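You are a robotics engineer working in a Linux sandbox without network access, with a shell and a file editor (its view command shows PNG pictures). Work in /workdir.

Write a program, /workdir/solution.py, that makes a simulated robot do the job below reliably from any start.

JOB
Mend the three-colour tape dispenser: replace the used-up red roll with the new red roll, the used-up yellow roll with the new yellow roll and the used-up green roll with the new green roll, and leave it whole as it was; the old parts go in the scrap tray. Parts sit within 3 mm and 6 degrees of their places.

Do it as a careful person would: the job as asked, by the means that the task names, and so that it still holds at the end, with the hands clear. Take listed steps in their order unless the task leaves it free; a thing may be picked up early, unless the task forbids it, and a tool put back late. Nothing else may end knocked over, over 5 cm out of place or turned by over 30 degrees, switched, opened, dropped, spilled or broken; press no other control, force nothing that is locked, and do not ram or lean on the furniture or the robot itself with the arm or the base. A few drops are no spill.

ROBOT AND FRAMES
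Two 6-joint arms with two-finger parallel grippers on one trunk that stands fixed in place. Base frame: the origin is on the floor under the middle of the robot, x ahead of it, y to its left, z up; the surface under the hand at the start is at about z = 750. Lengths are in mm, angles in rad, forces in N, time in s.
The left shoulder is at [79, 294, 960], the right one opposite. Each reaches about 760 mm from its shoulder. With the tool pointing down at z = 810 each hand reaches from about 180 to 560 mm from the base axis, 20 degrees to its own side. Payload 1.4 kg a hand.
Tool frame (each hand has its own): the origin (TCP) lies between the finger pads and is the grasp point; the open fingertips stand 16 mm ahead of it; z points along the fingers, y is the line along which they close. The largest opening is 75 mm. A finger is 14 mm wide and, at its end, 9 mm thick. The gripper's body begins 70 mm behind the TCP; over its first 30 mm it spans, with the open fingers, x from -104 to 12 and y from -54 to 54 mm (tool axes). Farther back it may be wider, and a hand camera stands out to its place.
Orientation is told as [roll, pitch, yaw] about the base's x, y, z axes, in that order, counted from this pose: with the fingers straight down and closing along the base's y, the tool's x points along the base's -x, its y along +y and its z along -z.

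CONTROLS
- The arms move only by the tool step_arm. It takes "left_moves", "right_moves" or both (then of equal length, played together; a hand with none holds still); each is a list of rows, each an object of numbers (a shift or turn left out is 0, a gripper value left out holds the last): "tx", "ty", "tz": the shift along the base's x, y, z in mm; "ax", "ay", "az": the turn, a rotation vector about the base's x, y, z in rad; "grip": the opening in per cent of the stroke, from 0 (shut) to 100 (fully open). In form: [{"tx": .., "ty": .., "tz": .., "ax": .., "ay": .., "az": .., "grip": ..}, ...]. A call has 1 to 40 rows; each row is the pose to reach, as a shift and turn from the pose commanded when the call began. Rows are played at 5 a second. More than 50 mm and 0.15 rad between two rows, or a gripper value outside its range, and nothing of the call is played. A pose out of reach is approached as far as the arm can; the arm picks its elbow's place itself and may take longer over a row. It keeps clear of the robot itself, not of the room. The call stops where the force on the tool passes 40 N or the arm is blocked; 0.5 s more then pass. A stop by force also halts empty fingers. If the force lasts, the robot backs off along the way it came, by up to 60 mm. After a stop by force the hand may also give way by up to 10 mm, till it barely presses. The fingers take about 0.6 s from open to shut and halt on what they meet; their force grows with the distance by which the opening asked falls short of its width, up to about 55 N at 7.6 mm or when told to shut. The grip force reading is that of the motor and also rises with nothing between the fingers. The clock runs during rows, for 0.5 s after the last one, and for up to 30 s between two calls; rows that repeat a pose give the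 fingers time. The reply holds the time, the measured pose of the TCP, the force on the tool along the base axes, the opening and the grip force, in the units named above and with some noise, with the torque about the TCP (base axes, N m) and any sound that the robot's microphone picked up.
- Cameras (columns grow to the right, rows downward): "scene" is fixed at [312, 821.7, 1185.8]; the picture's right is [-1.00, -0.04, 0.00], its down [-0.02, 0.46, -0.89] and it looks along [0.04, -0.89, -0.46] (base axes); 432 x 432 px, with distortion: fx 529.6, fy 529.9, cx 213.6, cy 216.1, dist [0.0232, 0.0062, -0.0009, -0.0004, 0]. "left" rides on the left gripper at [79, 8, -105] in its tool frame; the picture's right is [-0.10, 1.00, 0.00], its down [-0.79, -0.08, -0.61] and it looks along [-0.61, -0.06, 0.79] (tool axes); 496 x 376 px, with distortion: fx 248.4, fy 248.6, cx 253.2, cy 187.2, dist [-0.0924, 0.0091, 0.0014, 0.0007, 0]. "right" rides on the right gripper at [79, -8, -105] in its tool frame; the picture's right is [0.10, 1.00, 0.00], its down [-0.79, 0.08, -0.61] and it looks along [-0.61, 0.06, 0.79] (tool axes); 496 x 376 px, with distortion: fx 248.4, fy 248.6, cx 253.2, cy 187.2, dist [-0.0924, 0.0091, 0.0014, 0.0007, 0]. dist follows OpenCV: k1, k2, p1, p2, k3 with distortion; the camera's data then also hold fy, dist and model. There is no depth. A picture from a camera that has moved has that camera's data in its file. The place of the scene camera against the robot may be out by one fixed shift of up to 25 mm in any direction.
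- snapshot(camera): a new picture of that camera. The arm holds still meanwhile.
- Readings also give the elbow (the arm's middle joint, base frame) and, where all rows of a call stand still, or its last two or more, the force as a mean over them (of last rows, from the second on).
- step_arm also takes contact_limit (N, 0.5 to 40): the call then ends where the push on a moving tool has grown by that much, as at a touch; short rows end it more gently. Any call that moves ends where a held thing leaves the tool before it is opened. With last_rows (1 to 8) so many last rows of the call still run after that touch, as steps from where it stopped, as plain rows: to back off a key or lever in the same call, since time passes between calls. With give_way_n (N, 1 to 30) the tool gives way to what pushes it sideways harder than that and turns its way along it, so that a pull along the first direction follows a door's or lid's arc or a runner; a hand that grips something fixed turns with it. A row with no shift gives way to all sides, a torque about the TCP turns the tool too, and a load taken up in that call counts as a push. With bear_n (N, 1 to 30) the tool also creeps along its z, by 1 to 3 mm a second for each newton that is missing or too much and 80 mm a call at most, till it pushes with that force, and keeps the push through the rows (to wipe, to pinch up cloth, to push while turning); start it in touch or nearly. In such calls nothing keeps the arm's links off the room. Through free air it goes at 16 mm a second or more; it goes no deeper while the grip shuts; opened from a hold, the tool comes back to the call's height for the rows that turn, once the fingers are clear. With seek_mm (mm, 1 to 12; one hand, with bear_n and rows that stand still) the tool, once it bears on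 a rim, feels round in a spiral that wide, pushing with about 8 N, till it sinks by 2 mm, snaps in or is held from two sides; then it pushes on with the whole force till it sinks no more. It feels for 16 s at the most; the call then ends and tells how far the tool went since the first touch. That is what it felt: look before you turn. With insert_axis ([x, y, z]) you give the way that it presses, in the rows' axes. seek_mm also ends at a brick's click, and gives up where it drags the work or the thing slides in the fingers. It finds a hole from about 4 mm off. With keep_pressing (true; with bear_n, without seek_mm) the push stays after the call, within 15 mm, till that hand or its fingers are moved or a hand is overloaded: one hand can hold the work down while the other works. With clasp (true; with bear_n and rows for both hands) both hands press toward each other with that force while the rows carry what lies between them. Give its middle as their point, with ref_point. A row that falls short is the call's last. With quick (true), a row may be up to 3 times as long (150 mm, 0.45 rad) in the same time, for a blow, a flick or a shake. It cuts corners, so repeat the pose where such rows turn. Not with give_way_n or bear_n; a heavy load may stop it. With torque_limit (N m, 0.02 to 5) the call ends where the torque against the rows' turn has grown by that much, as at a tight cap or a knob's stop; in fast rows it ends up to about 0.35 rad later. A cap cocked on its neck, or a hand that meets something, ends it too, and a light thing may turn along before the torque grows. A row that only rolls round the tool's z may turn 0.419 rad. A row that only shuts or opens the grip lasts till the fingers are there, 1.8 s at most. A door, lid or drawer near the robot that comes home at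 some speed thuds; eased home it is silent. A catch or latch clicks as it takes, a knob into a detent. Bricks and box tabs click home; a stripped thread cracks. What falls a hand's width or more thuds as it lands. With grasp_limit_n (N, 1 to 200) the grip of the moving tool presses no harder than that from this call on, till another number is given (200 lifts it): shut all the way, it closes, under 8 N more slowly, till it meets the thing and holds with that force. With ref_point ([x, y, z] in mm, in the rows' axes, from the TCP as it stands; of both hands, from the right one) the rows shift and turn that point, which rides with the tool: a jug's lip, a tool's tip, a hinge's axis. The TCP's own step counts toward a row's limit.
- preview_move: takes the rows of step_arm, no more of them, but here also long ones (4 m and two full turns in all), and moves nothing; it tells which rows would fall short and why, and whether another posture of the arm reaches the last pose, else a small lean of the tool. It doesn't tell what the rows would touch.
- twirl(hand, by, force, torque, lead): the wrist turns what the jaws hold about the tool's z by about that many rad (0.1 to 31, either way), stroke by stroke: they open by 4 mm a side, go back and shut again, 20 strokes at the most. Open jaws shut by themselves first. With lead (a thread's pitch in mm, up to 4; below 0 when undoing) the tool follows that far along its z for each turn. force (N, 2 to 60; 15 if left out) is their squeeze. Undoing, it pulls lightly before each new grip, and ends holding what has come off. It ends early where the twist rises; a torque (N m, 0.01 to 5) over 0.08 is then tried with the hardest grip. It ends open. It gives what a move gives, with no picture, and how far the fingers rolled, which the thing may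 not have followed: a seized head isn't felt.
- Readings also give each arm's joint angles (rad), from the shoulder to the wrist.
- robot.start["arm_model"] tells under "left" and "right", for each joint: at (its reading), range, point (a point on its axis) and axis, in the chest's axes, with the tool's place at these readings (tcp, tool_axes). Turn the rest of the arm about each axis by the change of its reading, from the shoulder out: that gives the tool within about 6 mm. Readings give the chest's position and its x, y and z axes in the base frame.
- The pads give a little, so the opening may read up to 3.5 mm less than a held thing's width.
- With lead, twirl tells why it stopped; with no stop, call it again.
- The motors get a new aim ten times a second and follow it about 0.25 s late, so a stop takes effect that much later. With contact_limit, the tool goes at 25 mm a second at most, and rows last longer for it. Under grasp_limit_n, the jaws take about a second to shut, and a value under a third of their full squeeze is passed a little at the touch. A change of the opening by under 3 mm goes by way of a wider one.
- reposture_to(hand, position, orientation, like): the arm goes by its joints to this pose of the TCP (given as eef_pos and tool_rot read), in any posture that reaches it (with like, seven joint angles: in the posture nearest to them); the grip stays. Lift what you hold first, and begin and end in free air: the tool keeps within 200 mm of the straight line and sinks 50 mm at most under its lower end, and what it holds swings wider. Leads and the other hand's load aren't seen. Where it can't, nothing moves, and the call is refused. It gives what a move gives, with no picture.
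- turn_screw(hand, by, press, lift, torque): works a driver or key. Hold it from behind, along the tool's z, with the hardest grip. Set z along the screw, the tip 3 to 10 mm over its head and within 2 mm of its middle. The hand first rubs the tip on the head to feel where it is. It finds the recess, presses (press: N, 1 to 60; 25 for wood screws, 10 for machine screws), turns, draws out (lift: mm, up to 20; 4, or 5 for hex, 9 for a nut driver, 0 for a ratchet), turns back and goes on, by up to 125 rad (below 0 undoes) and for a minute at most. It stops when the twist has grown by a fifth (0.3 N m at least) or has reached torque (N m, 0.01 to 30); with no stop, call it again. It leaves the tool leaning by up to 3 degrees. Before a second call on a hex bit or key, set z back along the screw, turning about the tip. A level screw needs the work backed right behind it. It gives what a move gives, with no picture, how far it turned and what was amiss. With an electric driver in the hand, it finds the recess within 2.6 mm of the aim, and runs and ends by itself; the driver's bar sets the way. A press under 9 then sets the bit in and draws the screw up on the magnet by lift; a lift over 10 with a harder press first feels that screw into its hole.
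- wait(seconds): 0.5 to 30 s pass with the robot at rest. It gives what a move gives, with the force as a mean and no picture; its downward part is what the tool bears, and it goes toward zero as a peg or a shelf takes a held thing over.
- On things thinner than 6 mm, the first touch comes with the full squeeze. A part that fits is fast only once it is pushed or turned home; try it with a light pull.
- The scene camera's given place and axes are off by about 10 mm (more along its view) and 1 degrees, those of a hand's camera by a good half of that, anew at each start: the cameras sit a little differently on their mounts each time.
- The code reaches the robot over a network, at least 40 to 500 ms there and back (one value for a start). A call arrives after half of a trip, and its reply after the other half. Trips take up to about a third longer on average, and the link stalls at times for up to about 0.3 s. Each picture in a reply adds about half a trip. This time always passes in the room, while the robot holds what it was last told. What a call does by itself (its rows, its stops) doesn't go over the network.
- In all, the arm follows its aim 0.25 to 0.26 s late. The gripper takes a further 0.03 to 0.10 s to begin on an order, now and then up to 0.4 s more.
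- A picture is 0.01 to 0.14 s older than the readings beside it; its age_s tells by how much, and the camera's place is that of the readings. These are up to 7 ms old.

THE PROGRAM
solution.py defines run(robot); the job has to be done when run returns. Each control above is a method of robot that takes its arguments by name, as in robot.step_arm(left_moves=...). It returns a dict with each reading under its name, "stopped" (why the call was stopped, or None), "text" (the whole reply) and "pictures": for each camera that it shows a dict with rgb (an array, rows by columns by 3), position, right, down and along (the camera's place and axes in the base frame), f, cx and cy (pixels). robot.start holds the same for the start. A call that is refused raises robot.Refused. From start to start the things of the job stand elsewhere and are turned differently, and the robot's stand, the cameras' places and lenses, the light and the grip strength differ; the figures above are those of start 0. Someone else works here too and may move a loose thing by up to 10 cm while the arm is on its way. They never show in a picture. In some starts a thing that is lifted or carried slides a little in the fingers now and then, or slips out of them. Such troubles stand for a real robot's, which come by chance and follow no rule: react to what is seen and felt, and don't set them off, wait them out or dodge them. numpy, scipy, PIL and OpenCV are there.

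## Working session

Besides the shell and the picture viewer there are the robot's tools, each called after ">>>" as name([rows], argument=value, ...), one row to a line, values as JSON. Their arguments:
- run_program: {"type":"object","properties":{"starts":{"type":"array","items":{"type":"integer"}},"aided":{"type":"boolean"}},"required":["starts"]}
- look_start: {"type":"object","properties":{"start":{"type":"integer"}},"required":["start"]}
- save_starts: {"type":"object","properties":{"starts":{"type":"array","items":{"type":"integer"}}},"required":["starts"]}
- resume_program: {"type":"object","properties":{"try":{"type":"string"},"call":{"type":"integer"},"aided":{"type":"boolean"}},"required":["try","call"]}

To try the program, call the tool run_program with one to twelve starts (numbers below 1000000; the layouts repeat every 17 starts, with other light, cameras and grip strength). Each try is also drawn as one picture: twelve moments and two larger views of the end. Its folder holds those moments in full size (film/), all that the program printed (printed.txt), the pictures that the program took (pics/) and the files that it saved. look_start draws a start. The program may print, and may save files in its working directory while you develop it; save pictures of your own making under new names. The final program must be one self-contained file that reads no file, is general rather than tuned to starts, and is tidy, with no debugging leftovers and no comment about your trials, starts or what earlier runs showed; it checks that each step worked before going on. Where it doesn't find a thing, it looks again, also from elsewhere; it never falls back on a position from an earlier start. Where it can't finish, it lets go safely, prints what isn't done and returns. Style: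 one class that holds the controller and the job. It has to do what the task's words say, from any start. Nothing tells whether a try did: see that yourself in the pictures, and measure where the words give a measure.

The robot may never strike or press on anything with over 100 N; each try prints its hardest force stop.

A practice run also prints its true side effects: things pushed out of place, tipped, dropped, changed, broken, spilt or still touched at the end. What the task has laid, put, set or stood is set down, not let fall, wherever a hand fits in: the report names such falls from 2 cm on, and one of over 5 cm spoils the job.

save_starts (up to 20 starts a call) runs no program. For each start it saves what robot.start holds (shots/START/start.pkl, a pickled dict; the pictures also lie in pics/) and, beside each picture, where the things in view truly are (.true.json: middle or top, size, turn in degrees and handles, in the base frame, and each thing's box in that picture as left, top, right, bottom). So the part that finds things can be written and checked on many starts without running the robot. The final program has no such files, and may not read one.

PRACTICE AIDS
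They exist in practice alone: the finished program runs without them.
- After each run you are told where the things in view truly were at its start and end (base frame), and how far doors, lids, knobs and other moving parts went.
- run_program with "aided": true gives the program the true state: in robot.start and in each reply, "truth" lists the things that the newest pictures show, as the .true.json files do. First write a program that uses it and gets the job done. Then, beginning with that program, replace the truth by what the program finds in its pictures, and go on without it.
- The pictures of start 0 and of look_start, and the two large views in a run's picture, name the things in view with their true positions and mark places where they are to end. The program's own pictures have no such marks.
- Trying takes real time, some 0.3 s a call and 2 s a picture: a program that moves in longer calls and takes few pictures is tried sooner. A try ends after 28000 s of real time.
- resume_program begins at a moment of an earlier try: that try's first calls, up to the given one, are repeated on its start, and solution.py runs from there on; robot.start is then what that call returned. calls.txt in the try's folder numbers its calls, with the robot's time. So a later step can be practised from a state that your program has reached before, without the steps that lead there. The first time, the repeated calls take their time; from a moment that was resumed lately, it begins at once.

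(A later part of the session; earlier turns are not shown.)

```bash
cd /workdir && cat src/h_job.py
```

```text
    # ---------------------------------------------------------------------------- handling

    def sight(self, hand, thing):
        """Look at a resting thing, and note where it is now."""
        view = self.look(hand)
        if self.bays[thing.colour] is thing:
            self.need_dispenser(view)
        elif not self.locate(view, thing):
            thing.place = None
            raise Trouble(f"the {thing.name} is not where it was")
        elif thing.place is not None and not self.in_tray(thing):
            self.note_edges(view, thing)

    def need_dispenser(self, view):
        if not view.dispenser:
            self.recover()
            if not any(other.dispenser for other in self.look_around(self.dispenser[:3, 3])):
                raise Trouble("the dispenser is nowhere to be seen")
            raise Trouble("the dispenser was not where it had been")

    def over(self, hand, thing, planner, opening=None):
        """Go above a resting thing and look at it; gives the plan, fitted to what was seen."""
        self.park(hand.other)
        plan = planner()
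        for attempt in range(4):
            if not plan:
                raise Trouble(f"the {thing.name} is out of the {hand.name} hand's reach")
            before = self.place_of(thing)
            self.travel(hand, shift(Z * HOVER) @ plan.T, opening)
            self.sight(hand, thing)
            change, heights, fresh = self.place_of(thing) @ inverse(before), self.relief(thing), planner()
            plan.T = change @ plan.T
            stayed = apart(self.place_of(thing), before)[0] < 18 and norm(turn_of(change)) < 0.2
            gain = fresh and self.crowding(plan.T, plan.width, heights) - self.crowding(fresh.T, plan.width, heights)
            if stayed and (not fresh or gain < 40 or attempt > 1):
                return plan
            plan = fresh
        raise Trouble(f"the {thing.name} does not stay in its place")

    def pick(self, hand, thing, grips):
        plan = self.over(hand, thing, lambda: self.plan_pick(hand, thing, grips), 2 * max(thing.radius, COLLAR) + SPARE)
        width = girth(thing, plan.grip)
        self.approach(hand, plan.T, (26, 14, 6, 0))
        self.settle(hand, plan.T, 1.2, 3)
        if apart(self.tool(hand), plan.T)[0] > 5 or not self.shut(hand, thing.force, width):
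            for side in (-1, 1) if hand.width > width else ():
                self.bumps[cells_near(apply(plan.T, (0, side * (thing.radius + 8), 12)), 7)] = 1
            raise Trouble(f"the {hand.name} hand does not get hold of the {thing.name}")
        self.take(hand, thing, self.place_of(thing))
        if thing.spindle and not from_side(hand.holds):
            thing.spindle = 0
        self.withdraw(hand)
        self.look(hand)

    def above(self, hand, place):
        """Carry a thing to above a place and look; gives the place as the hand will have it."""
        self.park(hand.other)
        plan = self.plan(hand, place, [hand.holds], hand.width, self.relief())
        if not plan:
            raise Trouble(f"a place is out of the {hand.name} hand's reach")
        self.travel(hand, shift(Z * 55) @ plan.T)
        return plan.T @ plan.grip, self.look(hand)

    def put_down(self, hand, place):
        thing, standing = hand.held, place[2, 0] > 0.9
        self.approach(hand, place @ inverse(hand.holds), (26, 14, 6, 1))
        if standing and thing.radius > DRUM and thing.spindle is not None:
            self.settle(hand, shift(Z * 1.5) @ place @ inverse(hand.holds), 3, 2)
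            thing.spindle, thing.fast = STANDS_OUT, False
        self.open(hand, hand.width + SPARE)
        thing.place = None if standing and thing.radius == DRUM else place
        thing.hint, thing.shifted = place[:3, 3], True
        self.withdraw(hand)

    def set_aside(self, hand):
        """Set a thing down on the bare desk. A spindle cannot stand, so it is first taken from the side."""
        if hand.held.radius == DRUM and not from_side(hand.holds) and self.hand_over(hand, DRUM_GRIPS):
            hand = hand.other
        self.put_down(hand, self.above(hand, self.free_spot(hand))[0])

    def meet(self, holder, plan, opening):
        """Bring the free hand to what the other holds; gives that thing's place."""
        taker, thing = holder.other, holder.held
        holder.meetings += 1
        if max(apart(plan.place, self.tool(holder) @ holder.holds)) > 0.01:
            self.park(taker)
            self.travel(holder, plan.place @ inverse(holder.holds))
            self.look(holder)
        place = self.tool(holder) @ holder.holds
        way = (place @ plan.T)[:3, :3] @ BACK
        self.travel(taker, shift(way * 80) @ place @ plan.T, opening)
        for gaps, slack in (((), 16), ((45, 26), 5)):
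            self.approach(taker, place @ plan.T, gaps, way)
            view = self.look(taker)
            found = self.measure(view, model_of(thing), place, slack, 0.04)
            if found.score > 0.5:
                # Where little of the thing shows, its distance is no surer than the arms' readings are.
                ray = unit(place[:3, 3] - view.camera[:3, 3]) * (found.count < 55 and thing.radius == ROLL)
                place = shift(ray * (ray @ difference(place, found.place)[:3]) / 2) @ found.place
            elif not gaps:
                raise Trouble(f"the {taker.name} hand does not see the {thing.name}")
        self.approach(taker, place @ plan.T, (19, 12, 6, 0), way)
        self.settle(taker, place @ plan.T, 1.5, 2)
        return place

    def back_off(self, hand):
        self.withdraw(hand, self.tool(hand)[:3, :3] @ BACK, 80)

    def hand_over(self, giver, grips):
        """Pass a thing to the other hand, if that can take it with one of these grips."""
        taker, thing = giver.other, giver.held
        width = girth(thing, grips[0])
        plan = not taker.held and self.meeting(giver, grips, width)
        if not plan:
            return False
        place = self.meet(giver, plan, width + SPARE)
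        if not self.shut(taker, thing.force, width):
            raise Trouble(f"the {taker.name} hand closed to {taker.width} mm at the {thing.name}")
        self.take(taker, thing, place)
        self.open(giver, giver.width + 10)
        self.back_off(giver)
        self.look(taker)
        return True

    def obtain(self, thing, hand, grips, suits):
        """Get a thing into a hand with a grip that suits, by way of the other hand or the desk if need be."""
        other = hand.other
        if not grips:
            raise Trouble(f"no grip on the {thing.name} will do")
        for _ in range(7):
            if hand.held is thing and suits(hand.holds):
                return
            if other.held is thing and not hand.held:
                if not self.hand_over(other, grips):
                    self.set_aside(other)
                continue
            taker, choice = (hand, None) if hand.held else self.taker_for(thing, hand, grips)
            if not taker.held:
                self.pick(taker, thing, choice)
            elif not (taker.held is thing and self.hand_over(taker, self.counter_grips(thing, taker.holds))):
                self.set_aside(taker)
        raise Trouble(f"the {hand.name} hand does not get a good grip on the {thing.name}")

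    def counter_grips(self, thing, grip):
        return self.end_grips(thing) if from_side(grip) else self.side_grips(thing)

    def taker_for(self, thing, hand, grips):
        """Which hand should pick a thing up, and how, if it is wanted in this hand with these grips."""
        if self.place_of(thing) is None:
            self.search(thing)
        counter, every = self.counter_grips(thing, grips[0]), self.side_grips(thing) + self.end_grips(thing)
        odd, other = self.odd_grips(thing), hand.other
        for taker, choice in ((hand, grips), (other, counter[:3]), (other, counter), (hand, every), (other, every),
                              (other, odd), (hand, odd)):
            if self.plan_pick(taker, thing, choice):
                return taker, choice
        thing.hint, thing.place = self.place_of(thing)[:3, 3], None
        raise Trouble(f"the {thing.name} lies where neither hand can take it")

    # ---------------------------------------------------------------------------- the job

    def ready_roll(self, roll):
        """Make sure that a new roll stands where the helper can work on it with ease."""
        holder = self.holder(roll)
        if not holder:
            if roll.place is None:
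                self.search(roll)
            if roll.place[2, 0] > 0.98 and self.plan_thread(roll, COLLAR_GRIPS):
                easy = self.plan_pick(self.helper, roll, TOP_GRIPS[:3])
                if roll.shifted or easy and easy.cost < 80:
                    return
            holder = min(self.hands, key=lambda hand: getattr(self.plan_pick(hand, roll, TOP_GRIPS), "cost", np.inf))
        self.obtain(roll, holder, TOP_GRIPS, lambda grip: not from_side(grip))
        self.set_aside(holder)

    def draw_spindle(self, colour):
        """The keeper lifts the used-up roll out of its bay; the helper draws the spindle from it."""
        core, spindle, roll = self.cores[colour], self.spindles[colour], self.rolls[colour]
        keeper, hand = self.keeper, self.helper
        self.ready_roll(roll)
        self.obtain(core, keeper, CORE_GRIPS, from_side)
        plan = self.meeting(keeper, self.good_grips(self.plan_thread, roll, COLLAR_GRIPS), 2 * COLLAR)
        if not plan:
            self.set_aside(keeper)
            raise Trouble(f"the fingers do not fit round the collar of the {spindle.name}")
        place = self.meet(keeper, plan, 2 * COLLAR + 12)
        for back in (1.5, 3, 5, None):
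            if self.shut(hand, core.force, 2 * COLLAR):
                break
            if back is None or hand.width < 2 * COLLAR:
                raise Trouble(f"the {hand.name} hand closed to {hand.width} mm at the {spindle.name}")
            self.open(hand, 2 * COLLAR + 10)
            self.settle(hand, place @ shift(X * back) @ plan.T, 0.8)
        self.shut(hand, spindle.force, 2 * COLLAR)
        self.take(hand, spindle, place @ shift(X * core.spindle))
        start, core.fast = self.tool(hand), False
        for distance in (24, 60):
            self.line(hand, shift(place[:3, 0] * distance) @ start, 4)
        core.spindle = None
        self.look(keeper)

    def scrap(self, colour):
        """Lay the used-up roll in the scrap tray, and see that it is there."""
        core = self.cores[colour]
        if self.tray is None:
            self.find_tray()
        if core.place is None and not self.holder(core):
            self.search(core)
        if not self.in_tray(core):
            hand = self.porter(core)
            self.obtain(core, hand, CORE_GRIPS + TOP_GRIPS, lambda grip: True)
            place = self.scrap_spot(hand)
            if place is None:
                self.find_tray()
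                raise Trouble("no free place in the scrap tray is in reach")
            place, view = self.above(hand, self.tray @ place)
            place = inverse(self.tray) @ place
            self.follow_tray(view)
            place = self.tray @ place
            if any(other.done and apart(other.place, place)[0] < 34 for other in self.cores.values()):
                raise Trouble("the place in the scrap tray is taken")
            self.put_down(hand, place)
            self.sight(hand, core)
        core.done = self.in_tray(core)

    def in_tray(self, thing):
        if thing.place is None or self.tray is None:
            return False
        local = apply(inverse(self.tray), thing.place[:3, 3])
        return (np.abs(local[:2]) < TRAY.half - 8).all() and local[2] < 35

    def thread(self, colour):
        """Put the spindle into the new roll, nose first, till its pin stands on the desk."""
        hand, spindle, roll = self.helper, self.spindles[colour], self.rolls[colour]
        self.ready_roll(roll)
        self.obtain(spindle, hand, self.good_grips(self.plan_thread, roll, SPINDLE_GRIPS),
                    lambda grip: self.plan_thread(roll, [grip]))
        plan = self.over(hand, roll, lambda: self.plan_thread(roll, [hand.holds]))
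        attitude, aside = (plan.T @ plan.grip)[:3, :3], unit(plan.T[:3, 0] * (1, 1, 0)) * self.aside()

        def aim():
            return pose(attitude, roll.place[:3, 3] + Z * STANDS_OUT + aside) @ inverse(hand.holds)
        self.approach(hand, aim(), (38, 29))
        self.sight(hand, roll)
        self.lower_into(hand, aim(), (25, 22, 19, 16, 12, 6, 1), 5.5)
        self.open(hand, 2 * COLLAR + SPARE)
        roll.spindle = STANDS_OUT
        self.withdraw(hand, distance=30)

    def push_home(self, roll):
        """The helper's fingertips push on the collar till the spindle snaps into the roll."""
        plan = self.meeting(self.keeper, PUSH_GRIPS, 0)
        if not plan:
            self.set_aside(self.keeper)
            raise Trouble(f"the spindle in the {roll.name} is out of reach")
        plan.T, self.sounds = shift(X * (roll.spindle + 2)) @ plan.T, ""
        place = self.meet(self.keeper, plan, 11)
        for depth in range(8, 45 + int(roll.spindle), 7):
            if "snap" not in self.sounds:
                self.line(self.helper, place @ shift(X * -depth) @ plan.T, 4)
        roll.spindle, roll.fast = 0, True
        self.back_off(self.helper)
        self.look(self.keeper)

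    def seat(self, colour):
        """Lower the new roll with its spindle into the bay, and see that it sits there."""
        hand, roll = self.keeper, self.rolls[colour]
        self.obtain(roll, hand, self.good_grips(self.plan_seat, roll, ROLL_GRIPS),
                    lambda grip: self.plan_seat(roll, [grip]))
        if not roll.fast:
            return self.push_home(roll)
        before = self.bay(colour)
        place, view = self.above(hand, before)
        self.need_dispenser(view)
        if apart(before, self.bay(colour))[0] > 15:
            raise Trouble("the dispenser is not where it was")

        def aim(along):
            return self.bay(colour) @ shift(X * along) @ inverse(before) @ place @ inverse(hand.holds)
        # The spindle enters midway between the walls, and then leans its collar toward one of them.
        midway = (NOSE - SPINDLE) / 2 + self.aside()
        self.approach(hand, aim(midway), (46, 38))
        self.look(hand)
        self.lower_into(hand, aim(midway), (33, 29, 25, 21, 15, 14), 19)
        self.lower_into(hand, aim(0.5), (9, 4, 0, 0), 8)
        if not roll.fast:
            raise Trouble(f"the spindle has come loose in the {roll.name}")
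        self.open(hand, 2 * ROLL + 12)
        self.bays[colour] = roll
        self.withdraw(hand)
        self.inspect(roll, self.look(hand))

    def inspect(self, roll, view):
        """See whether a new roll sits in its bay within 3 mm and 6 degrees."""
        bay = self.bay(roll.colour)
        found = self.measure(view, model_of(roll), bay, 10, 0.1)
        roll.done = found.score > 0.5 and self.in_bay(roll.colour, found.place)
        if not roll.done:
            self.bays[roll.colour], roll.hint = None, bay[:3, 3]
            roll.place = found.place if found.score > 0.5 else None
            raise Trouble(f"the {roll.name} does not sit in its bay")

    def recover(self):
        """After trouble: feel what the hands still hold, and get them clear."""
        for hand in self.hands:
            with suppress(Exception):
                self.send(hand, [hand.read] * 3)
        for hand in self.hands:
            if hand.held and hand.width < hand.gripped - 6:
                hand.held.hint, hand.held = self.tool(hand)[:3, 3], None
        for hand in sorted(self.hands, key=lambda hand: bool(hand.held)):
            core = hand.held and self.cores[hand.held.colour]
            if core and hand.held.radius == DRUM and core.spindle is not None:
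                hand.held = None if hand.other.held is core else core
            with suppress(Exception):
                if not hand.held:
                    self.open(hand, min(hand.width + 12, STROKE))
                if apart(self.tool(hand), self.tool(hand.other))[0] < 70:
                    self.back_off(hand)
                elif self.lowest(hand, self.tool(hand)) < TABLE + 60:
                    self.withdraw(hand)

    def attempt(self, step, *arguments):
        """Take a step, and recover if it fails; tell whether it worked."""
        try:
            step(*arguments)
        except Exception as trouble:
            print(trouble)
            self.recover()
            return False
        return True

    def renew(self, colour):
        """Take the steps that one colour still needs, each up to a few times."""
        core, roll, tries = self.cores[colour], self.rolls[colour], Counter()
        self.share_work(roll)
        while not (core.done and roll.done):
            if core.spindle is not None:
                step = self.draw_spindle
            elif not core.done and tries[self.scrap] < TRIES and (not self.helper.held or self.porter(core).held is core):
                step = self.scrap
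            else:
                step = self.thread if roll.spindle is None else self.seat
            tries[step] += 1
            if tries[step] > TRIES or roll.done and step != self.scrap:
                return
            self.attempt(step, colour)

    def let_go(self):
        """Set down whatever the hands still hold, and take them away."""
        for hand in self.hands * 2:
            if hand.held:
                self.attempt(self.set_aside, hand)
            self.attempt(self.park, hand)

    def mend(self):
        if self.attempt(self.survey):
            for colour in COLOURS * 2:
                self.attempt(self.renew, colour)
                self.let_go()
        for thing in [*self.cores.values(), *self.rolls.values()]:
            if not thing.done:
                print(f"Not done: the {thing.name} is not in {'its bay' if thing.radius == ROLL else 'the scrap tray'}.")


def run(robot):
    Mender(robot).mend()
```

```bash
cd /workdir && cat src/f_see.py
```

```text
    # ---------------------------------------------------------------------------- seeing

    def view_from(self, hand, picture):
        view = make_view(picture)
        view.hand, view.width = hand, hand.width
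        view.q = solve(hand.arm, view.camera @ inverse(hand.mount))
        view.other = (hand.other.q, hand.other.width)
        return self.placed(view)

    def placed(self, view):
        """Give a hand's view its true place, and the hands that block it."""
        hand = view.hand
        view.camera = self.tool(hand, view.q) @ hand.camera
        other = inverse(view.camera) @ self.tool(hand.other, view.other[0])
        view.solids = (moved(inverse(hand.camera), hand_solids(view.width, 1.0)[:3])
                       + moved(other, hand_solids(view.other[1], 1.5)) + moved(inverse(view.camera), TRUNK[:1]))
        return view

    def snap(self, hand):
        return self.view_from(hand, self.robot.snapshot(camera=hand.name)["pictures"][hand.name])

    def look(self, hand):
        """Take a picture; measure what the hand holds, and learn the arm's errors where possible."""
        view = self.snap(hand)
        hand.q, hand.read, hand.lead = view.q, forward(hand.arm, view.q)[0], np.zeros(6)
        blocked = []
        if hand.held:
            self.measure_held(hand, view)
            blocked = moved(inverse(hand.camera) @ hand.holds, solids_of(hand.held))
        view.solids += blocked
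        view.dispenser = self.dispenser is not None and self.spot_dispenser(view, self.dispenser)
        if view.dispenser:
            self.learn(view, view.dispenser)
            self.placed(view).solids += blocked + moved(view.dispenser.T, DISPENSER_SOLIDS)
            self.dispenser = view.camera @ view.dispenser.T
        return view

    def measure_held(self, hand, view):
        """See how a thing lies between the pads; it may have slid or swung, or its spindle may have."""
        thing, fits = hand.held, []
        for swing in (0, -15, 15, -30, 30):
            guess = inverse(hand.camera) @ shift(Z * 10) @ spin(Y, swing) @ shift(Z * -10) @ hand.holds
            fits.append(fit(view, model_of(thing), guess, 12 if swing else 8, 0.15))
            if fits[0].score > 0.7:
                break
        found = self.with_spindle(view, thing, max(fits, key=lambda f: f.score + 0.15 * (f is fits[0])))
        if found.score > 0.55:
            hand.holds = self.between_pads(hand.camera @ found.T)
            if found.spindle is None and from_nose(hand.holds):
                hand.holds = hand.holds @ spin(Y, 180)
            self.note_spindle(thing, found.spindle, self.tool(hand))
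        elif hand.width < hand.gripped - 6:
            raise Trouble(f"the {thing.name} has left the {hand.name} hand")

    def spindle_states(self, thing, between=()):
        """How the spindle may lie in a thing: at home, pushed out, or not at all."""
        spindle, core = self.spindles[thing.colour], self.cores[thing.colour]
        lost = thing.radius == ROLL and core.spindle is None and spindle.place is None and not self.holder(spindle)
        if thing.radius == DRUM or thing.spindle is None and not lost:
            return [thing.spindle]
        return [0, *between, STANDS_OUT] + ([] if thing.fast and self.holder(thing) else [None])

    def with_spindle(self, view, thing, found):
        """The fit of a thing with its spindle as the view shows it; a change has to show clearly."""
        fits = []
        for spindle in self.spindle_states(thing, (3, 6, 10)):
            model = round_model(thing.colour, thing.radius, spindle)
            other = found if spindle == thing.spindle else fit(view, model, found.T, 8, 0.15)
            other.place, other.spindle = view.camera @ other.T, spindle
            other.paint, _ = paint_match(view, thing.colour, parts_of(thing.radius, spindle), other.T)
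            fits.append(other)
        fits = [f for f in fits if (f.spindle is None) == (thing.spindle is None)
                or f.paint > found.paint + 0.07 and f.score > found.score - 0.1]
        return max(fits, key=lambda f: agreement(f) + 0.12 * (f is found))

    def note_spindle(self, thing, spindle, place):
        before, thing.spindle, thing.fast = thing.spindle, spindle, thing.fast and spindle == 0
        if spindle is None and before is not None:
            self.spindles[thing.colour].hint = place[:3, 3]
            raise Trouble(f"the spindle has fallen out of the {thing.name}")
        if spindle is not None and before is None:
            raise Trouble(f"the spindle is in the {thing.name} after all")

    def measure(self, view, model, guess, slack, play, keep=3):
        found = fit(view, model, inverse(view.camera) @ guess, slack, play, keep)
        found.place = view.camera @ found.T
        return found

    def best(self, view, model, guesses, slack, play, score, count):
        """The best of the fits from several guesses, if it is good enough."""
        fits = [self.measure(view, model, guess, slack, play, 2) for guess in guesses]
        return max((f for f in fits if f.score > score and f.count > count),
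                   key=lambda f: f.score * f.count, default=None)

    def dispenser_model(self, _eye):
        filled = [moved(shift(X * BAY[colour]), solids_of(thing)) for colour, thing in self.bays.items() if thing]
        return DISPENSER_EDGES, sum(filled, DISPENSER_SOLIDS)

    def spot_dispenser(self, view, expected=None):
        found = None
        if expected is not None:
            found = self.best(view, self.dispenser_model, [expected], 10, 0.05, 0.66, 120)
        return found or self.best(view, self.dispenser_model, dispenser_guesses(view), 15, 0.08, 0.66, 200)

    def spot_tray(self, view):
        return self.best(view, tray_model, tray_guesses(view), 20, 0.06, 0.7, 45)

    def strange(self, view, thing, places):
        """The places that the view cannot owe to the dispenser's labels or to other known things."""
        if thing.radius == DRUM:
            known = [(self.place_of(other)[:3, 3], 26) for other in self.things
                     if other is not thing and other.spindle is not None and self.place_of(other) is not None]
        else:
            known = [(apply(self.bay(thing.colour), label), 6) for label in LABELS]
            twin = (self.cores if thing.radius == ROLL else self.rolls)[thing.colour]
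            known += [] if self.place_of(twin) is None else [(self.place_of(twin)[:3, 3], twin.radius)]
        eye = view.camera[:3, 3]
        return [place for place in places
                if all(norm(np.cross(at - eye, unit(place - eye))) > radius for at, radius in known)]

    def spot(self, view, thing, near, axes=ALL_AXES):
        """Find a thing however it has come to rest, with its spindle at home, pushed out or lost."""
        places = sorted(self.strange(view, thing, patches(view, thing)), key=lambda place: norm(place - near))
        eye, back, fits = view.camera[:3, 3], inverse(view.camera), []
        for place, spindle in product(places[:4], self.spindle_states(thing)):
            parts, model = parts_of(thing.radius, spindle), round_model(thing.colour, thing.radius, spindle)
            starts = []
            for axis, floor in product(axes, (TABLE, TABLE + 14, TABLE + AXLE_HEIGHT)):
                at = eye + (place - eye) * (floor + resting_height(parts, axis) - eye[2]) / (place[2] - eye[2])
                on_ring = thing.radius == DRUM and floor == TABLE + 14 and any(
                    other.place is not None and norm(other.place[:2, 3] - at[:2]) < ROLL for other in self.rolls.values())
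                if on_ring or self.on_dispenser(at, 10 if floor > TABLE else -10) == (floor > TABLE):
                    if spindle is not None or axis[2] >= 0:
                        starts += sweep(view, model, back @ axis_pose(at, axis, X + Y / 3), 14, 1, rough=True)
            for start in sorted(starts, key=lambda start: -start.score)[:6]:
                found = track(view, model, start.T, 8, 0.25 if len(axes) > 1 else 0.05)
                found.paint, found.shown = paint_match(view, thing.colour, parts, found.T)
                found.place, found.spindle = view.camera @ found.T, spindle
                fits.append(found)
        self.fits = fits
        return max((f for f in fits if agreement(f) > 0.42 and f.paint > 0.7 and f.shown > 0.6),
                   key=lambda f: f.score * f.count * f.paint ** 4, default=None)

    def on_dispenser(self, points, border=0):
        return (np.abs(apply(inverse(self.dispenser), points)[..., :2] - (0, 23)) < np.add((89, 77), border)).all(-1)

    def learn(self, view, found):
        """Update the joint errors from a sight of the dispenser, which stands level on the desk."""
        hand, loads = view.hand, joint_loads(view.hand.arm, view.q)
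        moved_since = np.diag(np.r_[np.zeros(36), 60, 60, 0.4] ** 2)
        for doubt in (self.doubt, self.doubt + moved_since):
            belief = self.belief
            for _ in range(3):
                tool, points, axes = forward(hand.arm, view.q + joint_errors(belief[hand.terms], loads))
                seen = tool @ hand.camera @ found.T
                stands = pose(turn(Z * belief[38]), (*belief[36:38], TABLE + AXLE_HEIGHT))
                miss = difference(seen, stands)
                J = np.r_[np.cross(axes, seen[:3, 3] - points).T, axes.T]
                H = np.zeros((6, 39))
                H[:, hand.terms] = np.c_[J, J * loads, J * np.tanh(loads / 0.1)]
                H[[0, 1, 5], [36, 37, 38]] = -1
                axes = np.kron(np.eye(2), (tool @ hand.camera)[:3, :3])
                S = (H @ doubt @ H.T + 4 * axes @ found.spread @ axes.T + J @ J.T * 0.0015 ** 2
                     + np.diag(np.repeat([0.5, 0.003], 3) ** 2))
                surprise = H @ (belief - self.belief) - miss
                gain = doubt @ H.T @ np.linalg.inv(S)
                belief = self.belief + gain @ surprise
            if surprise @ np.linalg.solve(S, surprise) < 40:
                self.belief, self.doubt = belief, doubt - gain @ S @ gain.T
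                return

    def viewpoints(self, hand, target, distances):
        """Poses of a hand, high above the desk, from which its camera sees a point over the fingers."""
        heading = target - hand.arm.points[0]
        for yaw, lean, side in sorted(lattice((90, 45), (25, 25), (20, 20)).tolist(), key=norm):
            for distance in distances:
                T = (spin(Z, np.degrees(np.arctan2(heading[1], heading[0])) + yaw) @ pose(DOWN)
                     @ spin(X, side) @ spin(Y, -lean - 5))
                T = shift(target - apply(T @ hand.camera, unit([0, -0.3, 1]) * distance)) @ T
                far_aside = in_side_walls(apply(T, hand_points())).any()
                crowded = norm(T[:2, 3] - self.tool(hand.other)[:2, 3]) < 260
                if self.lowest(hand, T) > SAFE_HEIGHT and not (far_aside or crowded) and self.reaches(hand, T):
                    yield T

    def look_around(self, point):
        """Views from above, first of a point and then ever farther from it; then all from elsewhere."""
        targets = sorted(lattice((130, 130), (420, 210), (0, 1)) + (400, 0, TABLE), key=lambda p: norm(p - point))
        for skip in (0, 12):
            for target in [np.r_[point[:2], TABLE]] + targets:
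                for hand in sorted(self.hands, key=lambda h: norm(h.arm.points[0] - target) + 150 * bool(h.held)):
                    self.park(hand.other)
                    poses = list(islice(self.viewpoints(hand, target, (270, 340)), skip + 1))
                    if poses:
                        self.travel(hand, poses[-1])
                        yield self.look(hand)
                        break

    def locate(self, view, thing):
        """Look for a resting thing where it was; tell whether the view shows it."""
        expected, upright = thing.place, thing.place[2, 0] > 0.99
        if upright:
            expected = axis_pose(expected[:3, 3], Z, expected[:3, 2])
        thing.hint = expected[:3, 3]
        found = self.with_spindle(view, thing, self.measure(view, model_of(thing), expected, 16, 0.03 if upright else 0.15))
        if agreement(found) < 0.55:
            other = self.spot(view, thing, thing.hint)
            found = other if other and agreement(other) > agreement(found) + 0.05 else found
        if agreement(found) < (0.4 if thing.radius == DRUM else 0.24):
            return False
        self.note_place(view, thing, found, expected[:3, 2])
        return True

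    def note_place(self, view, thing, found, up=Z + X / 9):
        """Note where a thing rests, and what has become of its spindle."""
        axis = found.place[:3, 0] * (-1 if found.spindle is None and found.place[2, 0] < -0.5 else 1)
        thing.place = axis_pose(found.place[:3, 3], axis, up)
        if thing.radius == DRUM:
            thing.place = at_rest(view.camera[:3, 3], thing.place, TABLE + TRAY.floor * self.in_tray(thing))
        self.note_spindle(thing, found.spindle, thing.place)
        if thing.radius > DRUM and thing.fast and self.in_bay(thing.colour, thing.place):
            self.bays[thing.colour], thing.place = thing, None

    def search(self, thing):
        """Find a thing whose place is not known. A doubtful sight counts only when no better one comes."""
        sights, roll, thing.sought = [], self.rolls[thing.colour], thing.sought + 1
        for count, view in enumerate(self.look_around(thing.hint) if thing.missed < 2 else ()):
            self.note_bare(view)
            if thing.radius == DRUM and roll.place is not None and count < 3:
                found = self.spot(view, roll, roll.place[:3, 3])
                if found and found.spindle is not None and agreement(found) > 0.5:
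                    self.note_place(view, roll, found)
            found = self.spot(view, thing, thing.hint)
            if found and (thing.radius > DRUM or agreement(found) > 0.57):
                sights.append((-agreement(found), (view, found)))
            if sights and agreement(cheapest(sights)[1]) > 0.66 - 0.05 * count / thing.sought:
                break
        if not sights:
            thing.missed += 1
            raise Trouble(f"the {thing.name} is nowhere to be seen")
        view, found = cheapest(sights)
        self.note_place(view, thing, found)

    def find_tray(self):
        for view in self.look_around(self.left.arm.points[0] + X * 330 if self.tray is None else self.tray[:3, 3]):
            found = self.spot_tray(view)
            if found:
                return self.note_tray(view, found)
        raise Trouble("the scrap tray is nowhere to be seen")

    def follow_tray(self, view):
        found = self.measure(view, tray_model, self.tray, 20, 0.03)
        if found.score > 0.6:
            return self.note_tray(view, found)
        self.find_tray()
        raise Trouble("the scrap tray was not where it had been")

    def note_tray(self, view, found):
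        """Note where the scrap tray is, and what lies in it."""
        before, along = self.tray, found.place[:3, 0] * (1, 1, 0)
        self.tray = axis_pose(found.place[:3, 3], along if before is None or along @ before[:3, 0] > 0 else -along, Z)
        self.tray[2, 3] = (self.tray[2, 3] + TABLE) / 2
        for core in self.cores.values():
            if core.done:
                core.place = self.tray @ inverse(before) @ core.place
                found = self.measure(view, model_of(core), core.place, 16, 0.15)
                if found.score > 0.62 and found.count > 30:
                    core.place = found.place

    def calibrate(self, hand, views):
        """Look at the dispenser from unlike postures, to place the camera and learn the joints' errors."""
        middle = apply(self.dispenser, (0, 23, 0))
        choices = [(T, self.joints_for(hand, T)[0]) for T in self.viewpoints(hand, middle, (230, 320))]
        for _ in range(min(4, len(choices))):
            T, _ = max(choices, key=lambda c: min(norm((c[1] - v.q) * (2, 2, 1, 1, 1, 0.5)) for v in views))
            self.travel(hand, T)
            views.append(self.snap(hand))
        self.park(hand)
        views.append(self.snap(hand))
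        fits = []
        for view in views:
            view.solids = []
            fits.append(fit(view, finger_model(view.width), inverse(hand.camera), 14, 0.008))
        fits = sorted(fits, key=lambda f: -f.score * f.count)[:3]
        hand.camera = inverse(blend(blend(fits[0].T, fits[1].T, 0.5), fits[-1].T, 1 / 3))
        for view in views:
            found = self.spot_dispenser(self.placed(view), self.dispenser)
            if found:
                self.learn(view, found)
                self.dispenser = self.placed(view).camera @ found.T

    def note_bare(self, view):
        seen, bare = bare_cells(view)
        self.bare = np.clip(self.bare + 4.0 * bare - seen, -4, 8)

    def note_edges(self, view, thing):
        """Note what a close view shows beside a thing, where fingers might land."""
        view.solids = view.solids + moved(inverse(view.camera) @ thing.place, solids_of(thing))
        seen, sharp = sharp_cells(view)
        seen &= cells_near(thing.place[:3, 3], 70)
        self.edges[seen] = sharp[seen]

    def survey(self):
        """Find the dispenser, calibrate both arms on it, and note what else the views show."""
        pictures = self.robot.start["pictures"]
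        views = {hand.name: [self.view_from(hand, pictures[hand.name])] for hand in self.hands}
        first = chain(views["right"], views["left"], [make_view(pictures["scene"])], self.look_around(X * 400))
        found = next(filter(None, map(self.spot_dispenser, first)), None)
        if not found:
            raise Trouble("the dispenser is nowhere to be seen")
        self.dispenser = found.place
        self.belief[36:] = *found.place[:2, 3], np.arctan2(found.place[1, 0], found.place[0, 0])
        self.park(self.left)
        for hand in (self.right, self.left):
            self.calibrate(hand, views[hand.name])
        views = [self.placed(view) for view in views["left"] + views["right"]]

        def surest(fits):
            found = max(filter(None, fits), key=lambda f: f.score ** 2 * f.count / f.T[2, 3], default=None)
            return found and found.place
        tray = surest(self.spot_tray(view) for view in views)
        self.tray = None if tray is None else axis_pose((*tray[:2, 3], TABLE), tray[:3, 0] * (1, 1, 0), Z)
        for roll in self.rolls.values():
            roll.place = surest(self.spot(view, roll, roll.hint, [Z]) for view in views)
        for view in views:
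            self.note_bare(view)
```

```bash
cd /workdir && ./H 31:135 "clear tape roll"; ./H 31:135 "new green roll" 5; ./G 31:135 376 396; ./C 31:135 378 388; ls -d /workdir/tries* /workdir/try* 2>/dev/null | head; ls /workdir
```

```text
0..1 [551, -172, 756] -90.0 0 | 381..382 [606, -175, 756] -115.0 0 | 

[378] approach right to 0 err [ 0.2 -0.3 0.6] q3 1.52
[379] shut right for 54.0 w 53.0 True other moved 
[381] held new green roll 0.63/91 [0.8 0.1 9.3] ax[-23 2 -97] was [ 0.8 0. 12.3] ax[-26 0 -97] w 53.0 sp 0
[381] == hand_over right
[381] meeting ('[400. 30. 905.] ax[-35 -35 87]', 'room 5.3 body 8.1 grip', '[-2.9 0. 11.3] ax[ 96 0 -28]', 'q', array([0.8, 0.3, 1.9, 0.3, 1.7, 0.8]), array([0.3, 0.5, 1.
[381] == meet right
[382] !! step_arm stopped in row 14 (right hand): the held thing left the tool; the commanded pose is now the measured one ['heard: thud', 'stopped in row 14 (right hand)
[382] RECOVER the right arm stopped: stopped in row 14 (right hand): the held thing left the tool; the commanded pose is now the measured one
[386] == seat green
[386] == search new green roll
[388] spot v388 new green roll FOUND [ 511.3 -149.6 763.5] ax[ 0 7 100] sp 15.0 0.60/95 paint 0.90
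[391] spot v391 new green roll FOUND [ 506.5 -141.7 761.5] ax[ 3 5 100] sp 15.0 0.80/138 paint 0.88
[391] == pick right new green roll
[394] measure v394 0.59/95 [ 513.9 -150.9 756. ] ax[ 0 0 100] off [ 7.3 -9.2 -5.6] 0.4deg
[394] spot v394 new green roll FOUND [ 512.5 -150. 759.1] ax[ 2 11 99] sp 15.0 0.67/104 paint 0.94
[396] measure v396 0.58/91 [ 514.7 -150.7 756.5] ax[ 0 0 100] off [ 2.2 -0.7 -2.6] 0.1deg
[396] spot v396 new green roll FOUND [ 513.3 -150.3 760. ] ax[ 0 11 99] sp 15.0 0.60/94 paint 0.95
378 t702 r2 [ 0.3  0.3 -5.1] gNone | L [312.9 398.2 994.3] F[ 0  0 -1] w47.4 R [ 505.2 -348.1  765.9] F[-2  0  2] w68.4 
379 t704 r1 [0. 0. 0.] g0 | L [312.9 398.2 994.3] F[ 0 -1 -1] w47.4 R [ 505.3 -349.3  765.8] F[-5  1  0] w53.0 
380 t705 r5 [-0.9  0.1 49.5] gNone | L [312.9 398.2 994.3] F[-1 -1 -1] w47.4 R [ 499.9 -349.   806.7] F[ 3  1 -2] w53.0 
381 snapshot []
382 t713 r17 [-99.1 365.9 101.6] gNone | L [313.1 397.9 994.4] F[ 0 -1  0] w47.4 R [476.2 -94.5 903.5] F[0 0 0] w31.9 stopped in row 14 (right hand): the held thing left the tool; the commanded pose is now the measured one
383 t715 l3 [0. 0. 0.] gNone | L [313.1 398.  994.4] F[ 0 -1  0] w47.4 R [476.4 -94.8 903.6] F[2 1 0] w13.9 
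384 t716 r3 [0. 0. 0.] gNone | L [313.1 398.1 994.4] F[ 0  1 -1] w47.4 R [476.5 -95.2 903.5] F[-1  0  0] w0.3 
385 t717 l1 [0. 0. 0.] g79 | L [313.1 398.  994.4] F[0 0 1] w59.2 R [476.5 -95.2 903.5] F[0 0 0] w0.3 
386 t718 r1 [0. 0. 0.] g16 | L [313.1 398.  994.4] F[0 0 0] w59.2 R [476.6 -95.4 903.5] F[0 0 0] w12.0 
387 t721 r8 [-24.  -16.9 -12.6] gNone | L [313.1 397.9 994.4] F[1 1 0] w59.2 R [ 452.5 -112.3  891.5] F[-5 -4 -2] w12.0 
388 snapshot []
C
G
H
L
S
S2
V
__pycache__
base.py
dev.py
drops.off
fit0.py
fit1.pkl
fit1.py
fit2.py
fit3.py
fit4.py
fit5.pkl
fit5.py
lg.py
lk.py
mock.py
mont.py
old
pics
reach.py
runs
shots
show_truth.py
solution.py
src
start0
sub.py
t_34.py
t_a.py
t_bay.py
t_bias.py
t_black.py
t_black2.py
t_body.py
t_cost.py
t_creep.py
t_edge.py
t_edge2.py
t_find.py
t_geo.py
t_guard.py
t_guard2.py
t_guard3.py
t_hand.py
t_held.py
t_ho.py
t_ho2.py
t_insp.py
t_jam.py
t_jam2.py
t_jam3.py
t_jam4.py
t_lag.py
t_loose.py
t_loose2.py
t_meet.py
t_moved.py
t_nose.py
t_nose2.py
t_paint.py
t_paint2.py
t_paint3.py
t_paint4.py
t_pairs.py
t_pairs2.py
t_pairs3.py
t_plan.py
t_pm.py
t_roles.py
t_room.py
t_room2.py
t_sp.py
t_sp2.py
t_spot.py
t_tray.py
v
vis.py
x_body.py
x_body2.py
x_drop.py
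x_lag.py
zoom.py
```

```bash
cd /workdir && ./G 31:134 380 500 150 | grep -v "approach\|settle" | head -90
```

```text
[380] held spindle of the green roll 0.89/48 [ 2.7 0.2 34.1] ax[-30 0 -96] was [ 2.4 0.3 34.4] ax[-29 0 -96] w 28.6 sp 0
[380] measure v380 0.80/117 [ 500.7 -130.2 756.9] ax[ 0 0 100] off [ 0. 0.8 -0.4] 0.2deg
[389] == seat green
[389] == pick right new green roll
[391] measure v391 0.73/116 [ 499.7 -131.5 758.8] ax[ 1 -2 100] off [-1. -1.3 1.8] 1.2deg
[396] shut right for 54.0 w 52.6 True other moved 
[398] held new green roll 0.70/97 [-1.6 0.1 10.4] ax[-22 1 -98] was [-0.3 -0. 11.2] ax[-26 0 -97] w 52.6 sp 0
[398] == hand_over right
[398] meeting ('[330. 110. 905.] ax[-35 -35 87]', 'room 3.3 body 5.7 grip', '[-0.5 0. 10.7] ax[ 92 0 -39]', 'q', array([1. , 0.4, 1.8, 0.3, 1.8, 0.7])
[398] == meet right
[400] held new green roll 0.72/95 [-1.9 0.3 11.1] ax[-22 0 -97] was [-1.6 0.1 10.4] ax[-22 0 -98] w 52.6 sp 0
[402] measure v402 0.88/42 [329. 111.1 900. ] ax[-34 -34 88] off [-2.3 0.4 -5.9] 0.5deg
[405] measure v405 0.61/14 [329. 110.7 902.1] ax[-34 -34 88] off [ 0.4 -1.5 0.5] 0.1deg
[410] shut left for 54.0 w 55.5 False other moved [ 0.4 -0.2 0.1]
[410] RECOVER the left hand closed to 55.5 mm at the new green roll
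[414] == seat green
[414] == hand_over right
[414] meeting ('[400. 30. 905.] ax[-54 -54 64]', 'room 2.9 body 6.1 grip', '[-0.5 0. 10.7] ax[ 92 0 -39]', 'q', array([ 0.8, 0.2, 2.3, -0.4, 1.7, 0.8]
[414] == meet right
[417] held new green roll 0.73/101 [-0.8 -0.1 9.8] ax[-23 2 -97] was [-1.9 0.3 11.1] ax[-22 0 -97] w 52.9 sp 0
[419] measure v419 1.00/34 [400.6 29.2 898.1] ax[-54 -53 65] off [ 1.1 0.2 -4.5] 0.3deg
[422] measure v422 0.00/0 [400.1 29.9 900.1] ax[-54 -53 65] off [ 0. 0. -0.] 0.0deg
[427] shut left for 54.0 w 54.7 False other moved [0. 0.1 0.3]
[427] RECOVER the left hand closed to 54.7 mm at the new green roll
[431] == seat green
[431] == hand_over right
[431] meeting None
[431] == set_aside right
[434] held new green roll 0.68/94 [-1.8 0.1 11. ] ax[-22 2 -98] was [-0.8 -0.1 9.8] ax[-23 0 -97] w 53.0 sp 0
[434] == put_down right
[440] == pick right new green roll
[442] measure v442 0.60/96 [ 498.3 -132.8 758.4] ax[ 1 0 100] off [-1.7 -0.8 -1.1] 0.4deg
[448] shut right for 54.0 w 53.1 True other moved 
[450] held new green roll 0.67/89 [-2.8 0. 9.1] ax[-20 0 -98] was [-1.2 0. 10.3] ax[-26 0 -97] w 53.1 sp 0
[450] == hand_over right
[450] meeting ('[400. 110. 905.] ax[-25 -43 87]', 'room 2.2 body 4.7 grip', '[-0.5 0. 10.7] ax[ 92 0 -39]', 'q', array([0.8, 0.5, 1.5, 0.4, 1.6, 0.6])
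[450] == meet right
[452] held new green roll 0.62/82 [-3.5 0.4 10.3] ax[-21 -2 -98] was [-2.8 0. 9.1] ax[-20 0 -98] w 53.1 sp 0
[454] measure v454 0.80/32 [401.2 109.4 897.5] ax[-24 -42 87] off [-1.5 -0.5 -7.1] 0.3deg
[457] measure v457 0.00/0 [401. 109.6 900.5] ax[-24 -42 87] off [ 0.2 -1.3 0.3] 0.1deg
[462] shut left for 54.0 w 55.8 False other moved [ 0.5 -0.2 0.2]
[462] RECOVER the left hand closed to 55.8 mm at the new green roll
[466] == seat green
[466] == hand_over right
[466] meeting ('[330. 110. 905.] ax[-25 -43 87]', 'room 1.6 body 5.7 grip', '[-0.5 0. 10.7] ax[ 92 0 -39]', 'q', array([1. , 0.4, 1.8, 0.3, 1.7, 0.7])
[466] == meet right
[469] held new green roll 0.65/85 [-3.6 0.3 10.7] ax[-21 -1 -98] was [-3.5 0.4 10.3] ax[-21 0 -98] w 52.9 sp 0
[471] measure v471 0.83/34 [327.8 111.7 896.7] ax[-25 -43 87] off [-2.5 -0.3 -6.8] 0.2deg
[474] measure v474 0.00/0 [327.8 111.5 899.5] ax[-25 -44 87] off [ 0.5 -1.5 0.4] 0.1deg
[479] shut left for 54.0 w 55.9 False other moved [ 0.3 -0.2 0.1]
[479] RECOVER the left hand closed to 55.9 mm at the new green roll
[483] == seat green
[483] == hand_over right
[483] meeting None
[483] == set_aside right
[486] held new green roll 0.65/85 [-3.2 0.1 10.2] ax[-21 0 -98] was [-3.6 0.3 10.7] ax[-21 0 -98] w 52.8 sp 0
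[486] == put_down right
[492] == pick right new green roll
[494] measure v494 0.75/119 [ 500.9 -132.4 758.2] ax[ -1 2 100] off [ 0.9 -0.4 -1.3] 1.3deg
[499] shut right for 54.0 w 53.1 True other moved 
```

```bash
cd /workdir && cat t_ho2.py; python3 t_ho2.py 31 2>&1 | tail -50; ./C 31:134 400 413; ./G 31:134 499 530 150 | grep -v "approach\|settle" | head -20
```

```text
import glob,re,sys,pickle,numpy as np
from dev import *
rows=[]
for d in sorted(sum([glob.glob(f'runs/{int(r):03d}_start*') for r in sys.argv[1:]],[])):
    L=open(d+'/log.txt').read().split('\n')
    for i,l in enumerate(L):
        if '== hand_over' not in l: continue
        ms=[];shut=False
        for k in L[i+1:i+30]:
            if 'RECOVER' in k or ('==' in k and 'meet' not in k): break
            m=re.search(r'measure v(\d+) ',k)
            if m: ms.append(int(m.group(1)))
            shut|='shut' in k
            m=re.search(r'^\[(\d+) .*held (\S+) .*?\[(.*?)\] ax\[(.*?)\] was \[(.*?)\] ax\[(.*?)\]',k)
            if m and shut:
                ld=lambda n:pickle.load(open(glob.glob(f'{d}/dbg/{n:03d}_*.pkl')[0],'rb'))
                a=ld(ms[0]);b=ld(int(m.group(1)));c=ld(ms[-1])
                was=np.array(m.group(5).split(),float);ax=np.array(m.group(6).split(),float)
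                T,g,s,n=a['fits'][-1];off=a['mount'][:3,:3]@(T[:3,3]-g[:3,3])
                T2,g2,s2,n2=c['fits'][-1];off2=a['mount'][:3,:3]@(T2[:3,3]-g2[:3,3])
                err=b['holds'][:3,3]-was
                print(d[9:],ms[0],'113' if ax[0]<0 else '-67',n,n2,'off',off,'off2',off2,'err',err,'without',err+off+off2*(s2>.5),'depth %.1f'%b['holds'][2,3]);break
start126 111 113 136 135 off [-1.2 -5.5  2.2] off2 [-0.2 -0.  -1. ] err [ 0.8 -0.  -1.4] without [-0.6 -5.5 -0.2] depth 7.4
start126 247 113 139 144 off [ 0.7 -4.2  0.2] off2 [-1.  -0.1 -0. ] err [ 0.5 -0.  -0.7] without [ 0.2 -4.4 -0.5] depth 6.6
start126 379 113 141 129 off [-0.5 -5.1  1.4] off2 [-0.9  0.5 -0.9] err [ 0.8 -0.  -1.2] without [-0.6 -4.7 -0.7] depth 8.5
start127 90 -67 42 0 off [-1.8  2.7  2.9] off2 [ 0.5 -0.4  0.2] err [-0.   0.  -0.5] without [-1.9  2.7  2.4] depth 10.4
start127 219 -67 51 13 off [-3.6  2.8  5.3] off2 [ 0.7 -0.7  0.3] err [-0.7 -0.1  0.2] without [-3.6  1.9  5.8] depth 11.7
start127 353 -67 50 12 off [-3.   4.1  4.8] off2 [ 1.4 -0.3  0.8] err [-0.9  0.1 -2.1] without [-2.5  3.9  3.5] depth 8.6
start128 117 -67 44 12 off [-0.8 -0.2  5.2] off2 [0.6 0.2 0.5] err [-1.4 -0.1 -0.6] without [-1.6 -0.1  5.1] depth 10.2
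start128 236 -67 49 13 off [-2.5  0.   2.8] off2 [0.3 0.3 0.9] err [-1.4 -0.1 -2.3] without [-3.6  0.3  1.4] depth 8.7
start128 367 -67 48 14 off [0.3 0.4 2.4] off2 [0.8 0.2 0.5] err [-0.2 -0.  -2.8] without [1.  0.6 0.2] depth 8.1
start129 166 -67 45 0 off [-5.4  0.4  7.7] off2 [ 1.1 -1.   1.3] err [0.  0.  1.3] without [-5.3  0.4  9. ] depth 13.0
start129 299 113 135 146 off [-1.4 -0.7 -0.1] off2 [-0.2  0.6 -0.3] err [-0.8  0.1 -0.6] without [-2.4 -0.  -1.1] depth 6.9
start129 436 113 139 143 off [-3.7 -0.9 -1.8] off2 [ 0.1  0.6 -0.2] err [-1.2  0.1 -0.8] without [-4.8 -0.2 -2.8] depth 8.4
start130 120 -67 36 0 off [-2.   1.8  4.7] off2 [0. 0. 0.] err [-0.  -0.1 -0.7] without [-2.   1.7  4. ] depth 10.6
start130 251 -67 44 0 off [-1.8  2.7  4.5] off2 [0. 0. 0.] err [-0.5 -0.2 -0.6] without [-2.3  2.5  3.8] depth 10.3
start130 366 -67 25 0 off [-1.2 -0.3  3.3] off2 [0. 0. 0.] err [-0.9 -0.2  0.5] without [-2.1 -0.5  3.7] depth 11.3
start131 116 113 126 129 off [-3.6 -1.8  0. ] off2 [ 0.3 -1.3 -1.1] err [-1.  -0.1  0.2] without [-4.3 -3.2 -1. ] depth 9.0
start131 256 -67 43 15 off [1.1 0.6 0.4] off2 [-0.7 -0.7 -0.3] err [ 1.3 -0.1 -3. ] without [ 1.6 -0.2 -2.9] depth 7.2
start131 392 -67 47 20 off [-1.6 -0.9  0.8] off2 [ 0.2 -0.2  0.5] err [-0.6  0.  -4. ] without [-2.1 -1.1 -2.7] depth 8.7
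start132 110 -67 43 32 off [-4.   1.9  1.9] off2 [-0.1  0.2  1.7] err [ 1.2 -0.1 -1.3] without [-2.8  2.   2.3] depth 9.7
start132 226 -67 51 19 off [-3.3  2.2  4.4] off2 [-0.1 -0.6  1.6] err [ 0.9 -0.2 -0.9] without [-2.5  1.4  5.1] depth 8.9
start132 350 -67 25 0 off [-1.7 -0.9  2.4] off2 [0. 0. 0.] err [ 0.6 -0.2  3.1] without [-1.1 -1.1  5.5] depth 12.8
start133 110 -67 50 16 off [-3.2  1.1  4.7] off2 [0.7 0.1 0.2] err [-0.   0.   0.2] without [-2.5  1.3  5. ] depth 11.8
start133 249 -67 54 28 off [-2.6  1.3  4. ] off2 [ 0.4 -0.4  0.4] err [-0.3  0.  -0.8] without [-2.5  0.9  3.7] depth 10.5
start133 409 -67 35 0 off [-3.2  2.2  3.3] off2 [0. 0. 0.] err [0.8 0.  0.9] without [-2.4  2.2  4.2] depth 10.1
start134 125 -67 46 15 off [-2.1  2.7  4.2] off2 [ 0.6 -0.5  1.1] err [-0.5  0.  -0.5] without [-2.   2.3  4.8] depth 10.3
start134 264 -67 49 20 off [-1.9  2.6  3.4] off2 [ 0.7 -0.7  0.8] err [-1.2 -0.  -1.4] without [-2.4  1.9  2.8] depth 8.6
start134 505 -67 38 0 off [-3.2  3.4  4.9] off2 [ 1.1 -0.4  0.5] err [0.5 0.  0.1] without [-2.7  3.4  5. ] depth 9.7
start135 112 -67 50 17 off [-1.5  2.9  1.3] off2 [ 0.7 -0.   0.3] err [-0.4  0.  -1.7] without [-1.2  2.9 -0.2] depth 9.9
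start135 246 -67 48 17 off [-1.5  0.5  3.2] off2 [ 0.4 -0.4  0.8] err [ 1.1  0.  -0.7] without [0.  0.1 3.2] depth 10.4
start135 410 -67 42 7 off [-2.1  1.8  5.3] off2 [ 0.1 -0.8  0.1] err [ 1.7  0.1 -2.4] without [-0.2  1.1  3. ] depth 8.3
start136 107 113 136 143 off [-3.5 -5.3  1.8] off2 [ 1.  -0.  -1.2] err [ 2.1  0.2 -1.1] without [-0.3 -5.1 -0.5] depth 6.6
start136 240 113 131 136 off [-3.  -5.5  2.2] off2 [ 0.6  0.1 -1.2] err [ 2.  -0.  -0.8] without [-0.5 -5.4  0.3] depth 6.2
start136 350 113 132 131 off [-3.2 -5.8  3.5] off2 [ 0.9 -0.2 -1.2] err [ 1.8 -0.2 -1.1] without [-0.5 -6.1  1.3] depth 6.2
start137 113 -67 50 0 off [-3.2  5.   4.8] off2 [ 0.7 -1.   0.7] err [-0.   0.2 -0.7] without [-3.2  5.2  4.1] depth 9.6
start137 246 -67 43 0 off [-3.   3.4  6.4] off2 [0. 0. 0.] err [ 0.7  0.2 -0.1] without [-2.3  3.6  6.3] depth 11.8
start137 381 -67 35 0 off [-2.5  3.6  6.1] off2 [0. 0. 0.] err [ 0.9  0.3 -0.5] without [-1.6  3.9  5.7] depth 9.6
400 snapshot []
401 t703 l14 [  27.6 -206.7  -51.2] g91 | L [329.1 189.  944.9] F[0 0 1] w67.4 R [326.1  97.4 905.9] F[ 0  0 -1] w52.6 
402 snapshot []
403 t705 l3 [ -4.3 -31.  -19.4] gNone | L [324.7 157.6 925.4] F[0 0 1] w67.4 R [326.1  97.3 905.9] F[0 1 1] w52.6 
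404 t706 l3 [  0.1 -18.5  -5.3] gNone | L [324.8 138.3 921.2] F[0 1 1] w67.4 R [326.1  97.3 905.9] F[ 1  2 -1] w52.6 
405 snapshot []
406 t707 l1 [-0.7 -6.  -3.5] gNone | L [324.9 132.6 918.2] F[2 0 1] w67.4 R [326.   97.3 905.9] F[0 1 0] w52.6 
407 t708 l2 [-0.2 -8.1 -2.3] gNone | L [324.6 124.3 914.9] F[0 1 0] w67.4 R [326.   97.3 905.9] F[0 0 0] w52.6 
408 t709 l2 [-0.1 -5.4 -1.1] gNone | L [324.7 119.2 913.8] F[-3 -1  1] w67.4 R [326.   97.3 905.9] F[ 1  1 -1] w52.6 
409 t710 l2 [-0.4 -6.  -2.1] gNone | L [323.6 112.6 912.4] F[1 0 1] w67.4 R [326.   97.3 905.9] F[ 0  0 -1] w52.6 
410 t716 l1 [0. 0. 0.] g0 | L [323.3 112.3 911.3] F[0 0 1] w55.5 R [326.5  97.1 906. ] F[ 1  0 -2] w53.0 
411 t717 l3 [0. 0. 0.] gNone | L [323.3 112.3 911.3] F[0 1 0] w55.5 R [326.4  97.1 906. ] F[1 0 0] w53.0 
412 t718 r3 [0. 0. 0.] gNone | L [323.3 112.3 911.3] F[1 0 0] w55.4 R [326.4  97.1 906. ] F[1 1 0] w53.0 
413 t719 l1 [0. 0. 0.] g90 | L [322.8 112.2 911.2] F[-1  0  0] w67.2 R [326.4  97.1 906. ] F[0 1 0] w52.9 
[499] shut right for 54.0 w 53.1 True other moved 
[501] held new green roll 0.69/95 [-0.7 -0. 9.3] ax[-22 -3 -98] was [-0.1 -0. 11.1] ax[-26 0 -97] w 53.1 sp 0
[501] == hand_over right
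[501] meeting ('[400. 110. 905.] ax[-25 -43 87]', 'room 3.4 body 4.5 grip', '[-0.5 0. 10.7] ax[ 92 0 -39]', 'q', array([0.8, 0.5, 1.5, 0.4, 1.6, 0.6])
[501] == meet right
[503] held new green roll 0.59/79 [-1.5 0.3 10.6] ax[-22 -4 -97] was [-0.7 -0. 9.3] ax[-22 0 -98] w 53.1 sp 0
[505] measure v505 0.86/38 [400.8 108.3 899.3] ax[-24 -42 87] off [-2.1 -0.4 -6.4] 0.6deg
[508] measure v508 0.00/0 [400.6 108.4 902. ] ax[-24 -42 87] off [ 0.2 -1.2 0.4] 0.1deg
[513] shut left for 54.0 w 53.6 True other moved [ 0.9 -0.3 0.4]
[516] held new green roll 0.67/87 [0.1 0. 9.7] ax[ 93 0 -37] was [-0.4 0. 9.6] ax[ 92 0 -39] w 52.7 sp 0
[516] == push_home new green roll
[516] meeting ('[400.3 108.5 901.4] ax[-25 -45 86]', 'room 6.7 body 11.9 grip', '[ 5.4 0. 33.7] ax[-29 0 -96]', 'q', array([0.1, 0.4, 2. , 0.6, 0.9, 1
[516] == meet left
[518] measure v518 0.91/136 [401.3 107.6 903.9] ax[-24 -47 85] off [ 1. -0.9 2.5] 1.5deg
[521] measure v521 0.86/125 [400.8 109.1 903.9] ax[-25 -47 85] off [-0.5 1.5 0.1] 0.4deg
[527] !! step_arm None ['heard: snap']
[529] held new green roll 0.83/128 [-0.1 0.1 9.9] ax[ 93 -1 -37] was [0.1 0. 9.7] ax[ 93 0 -37] w 52.7 sp 0
[529] == seat green
```

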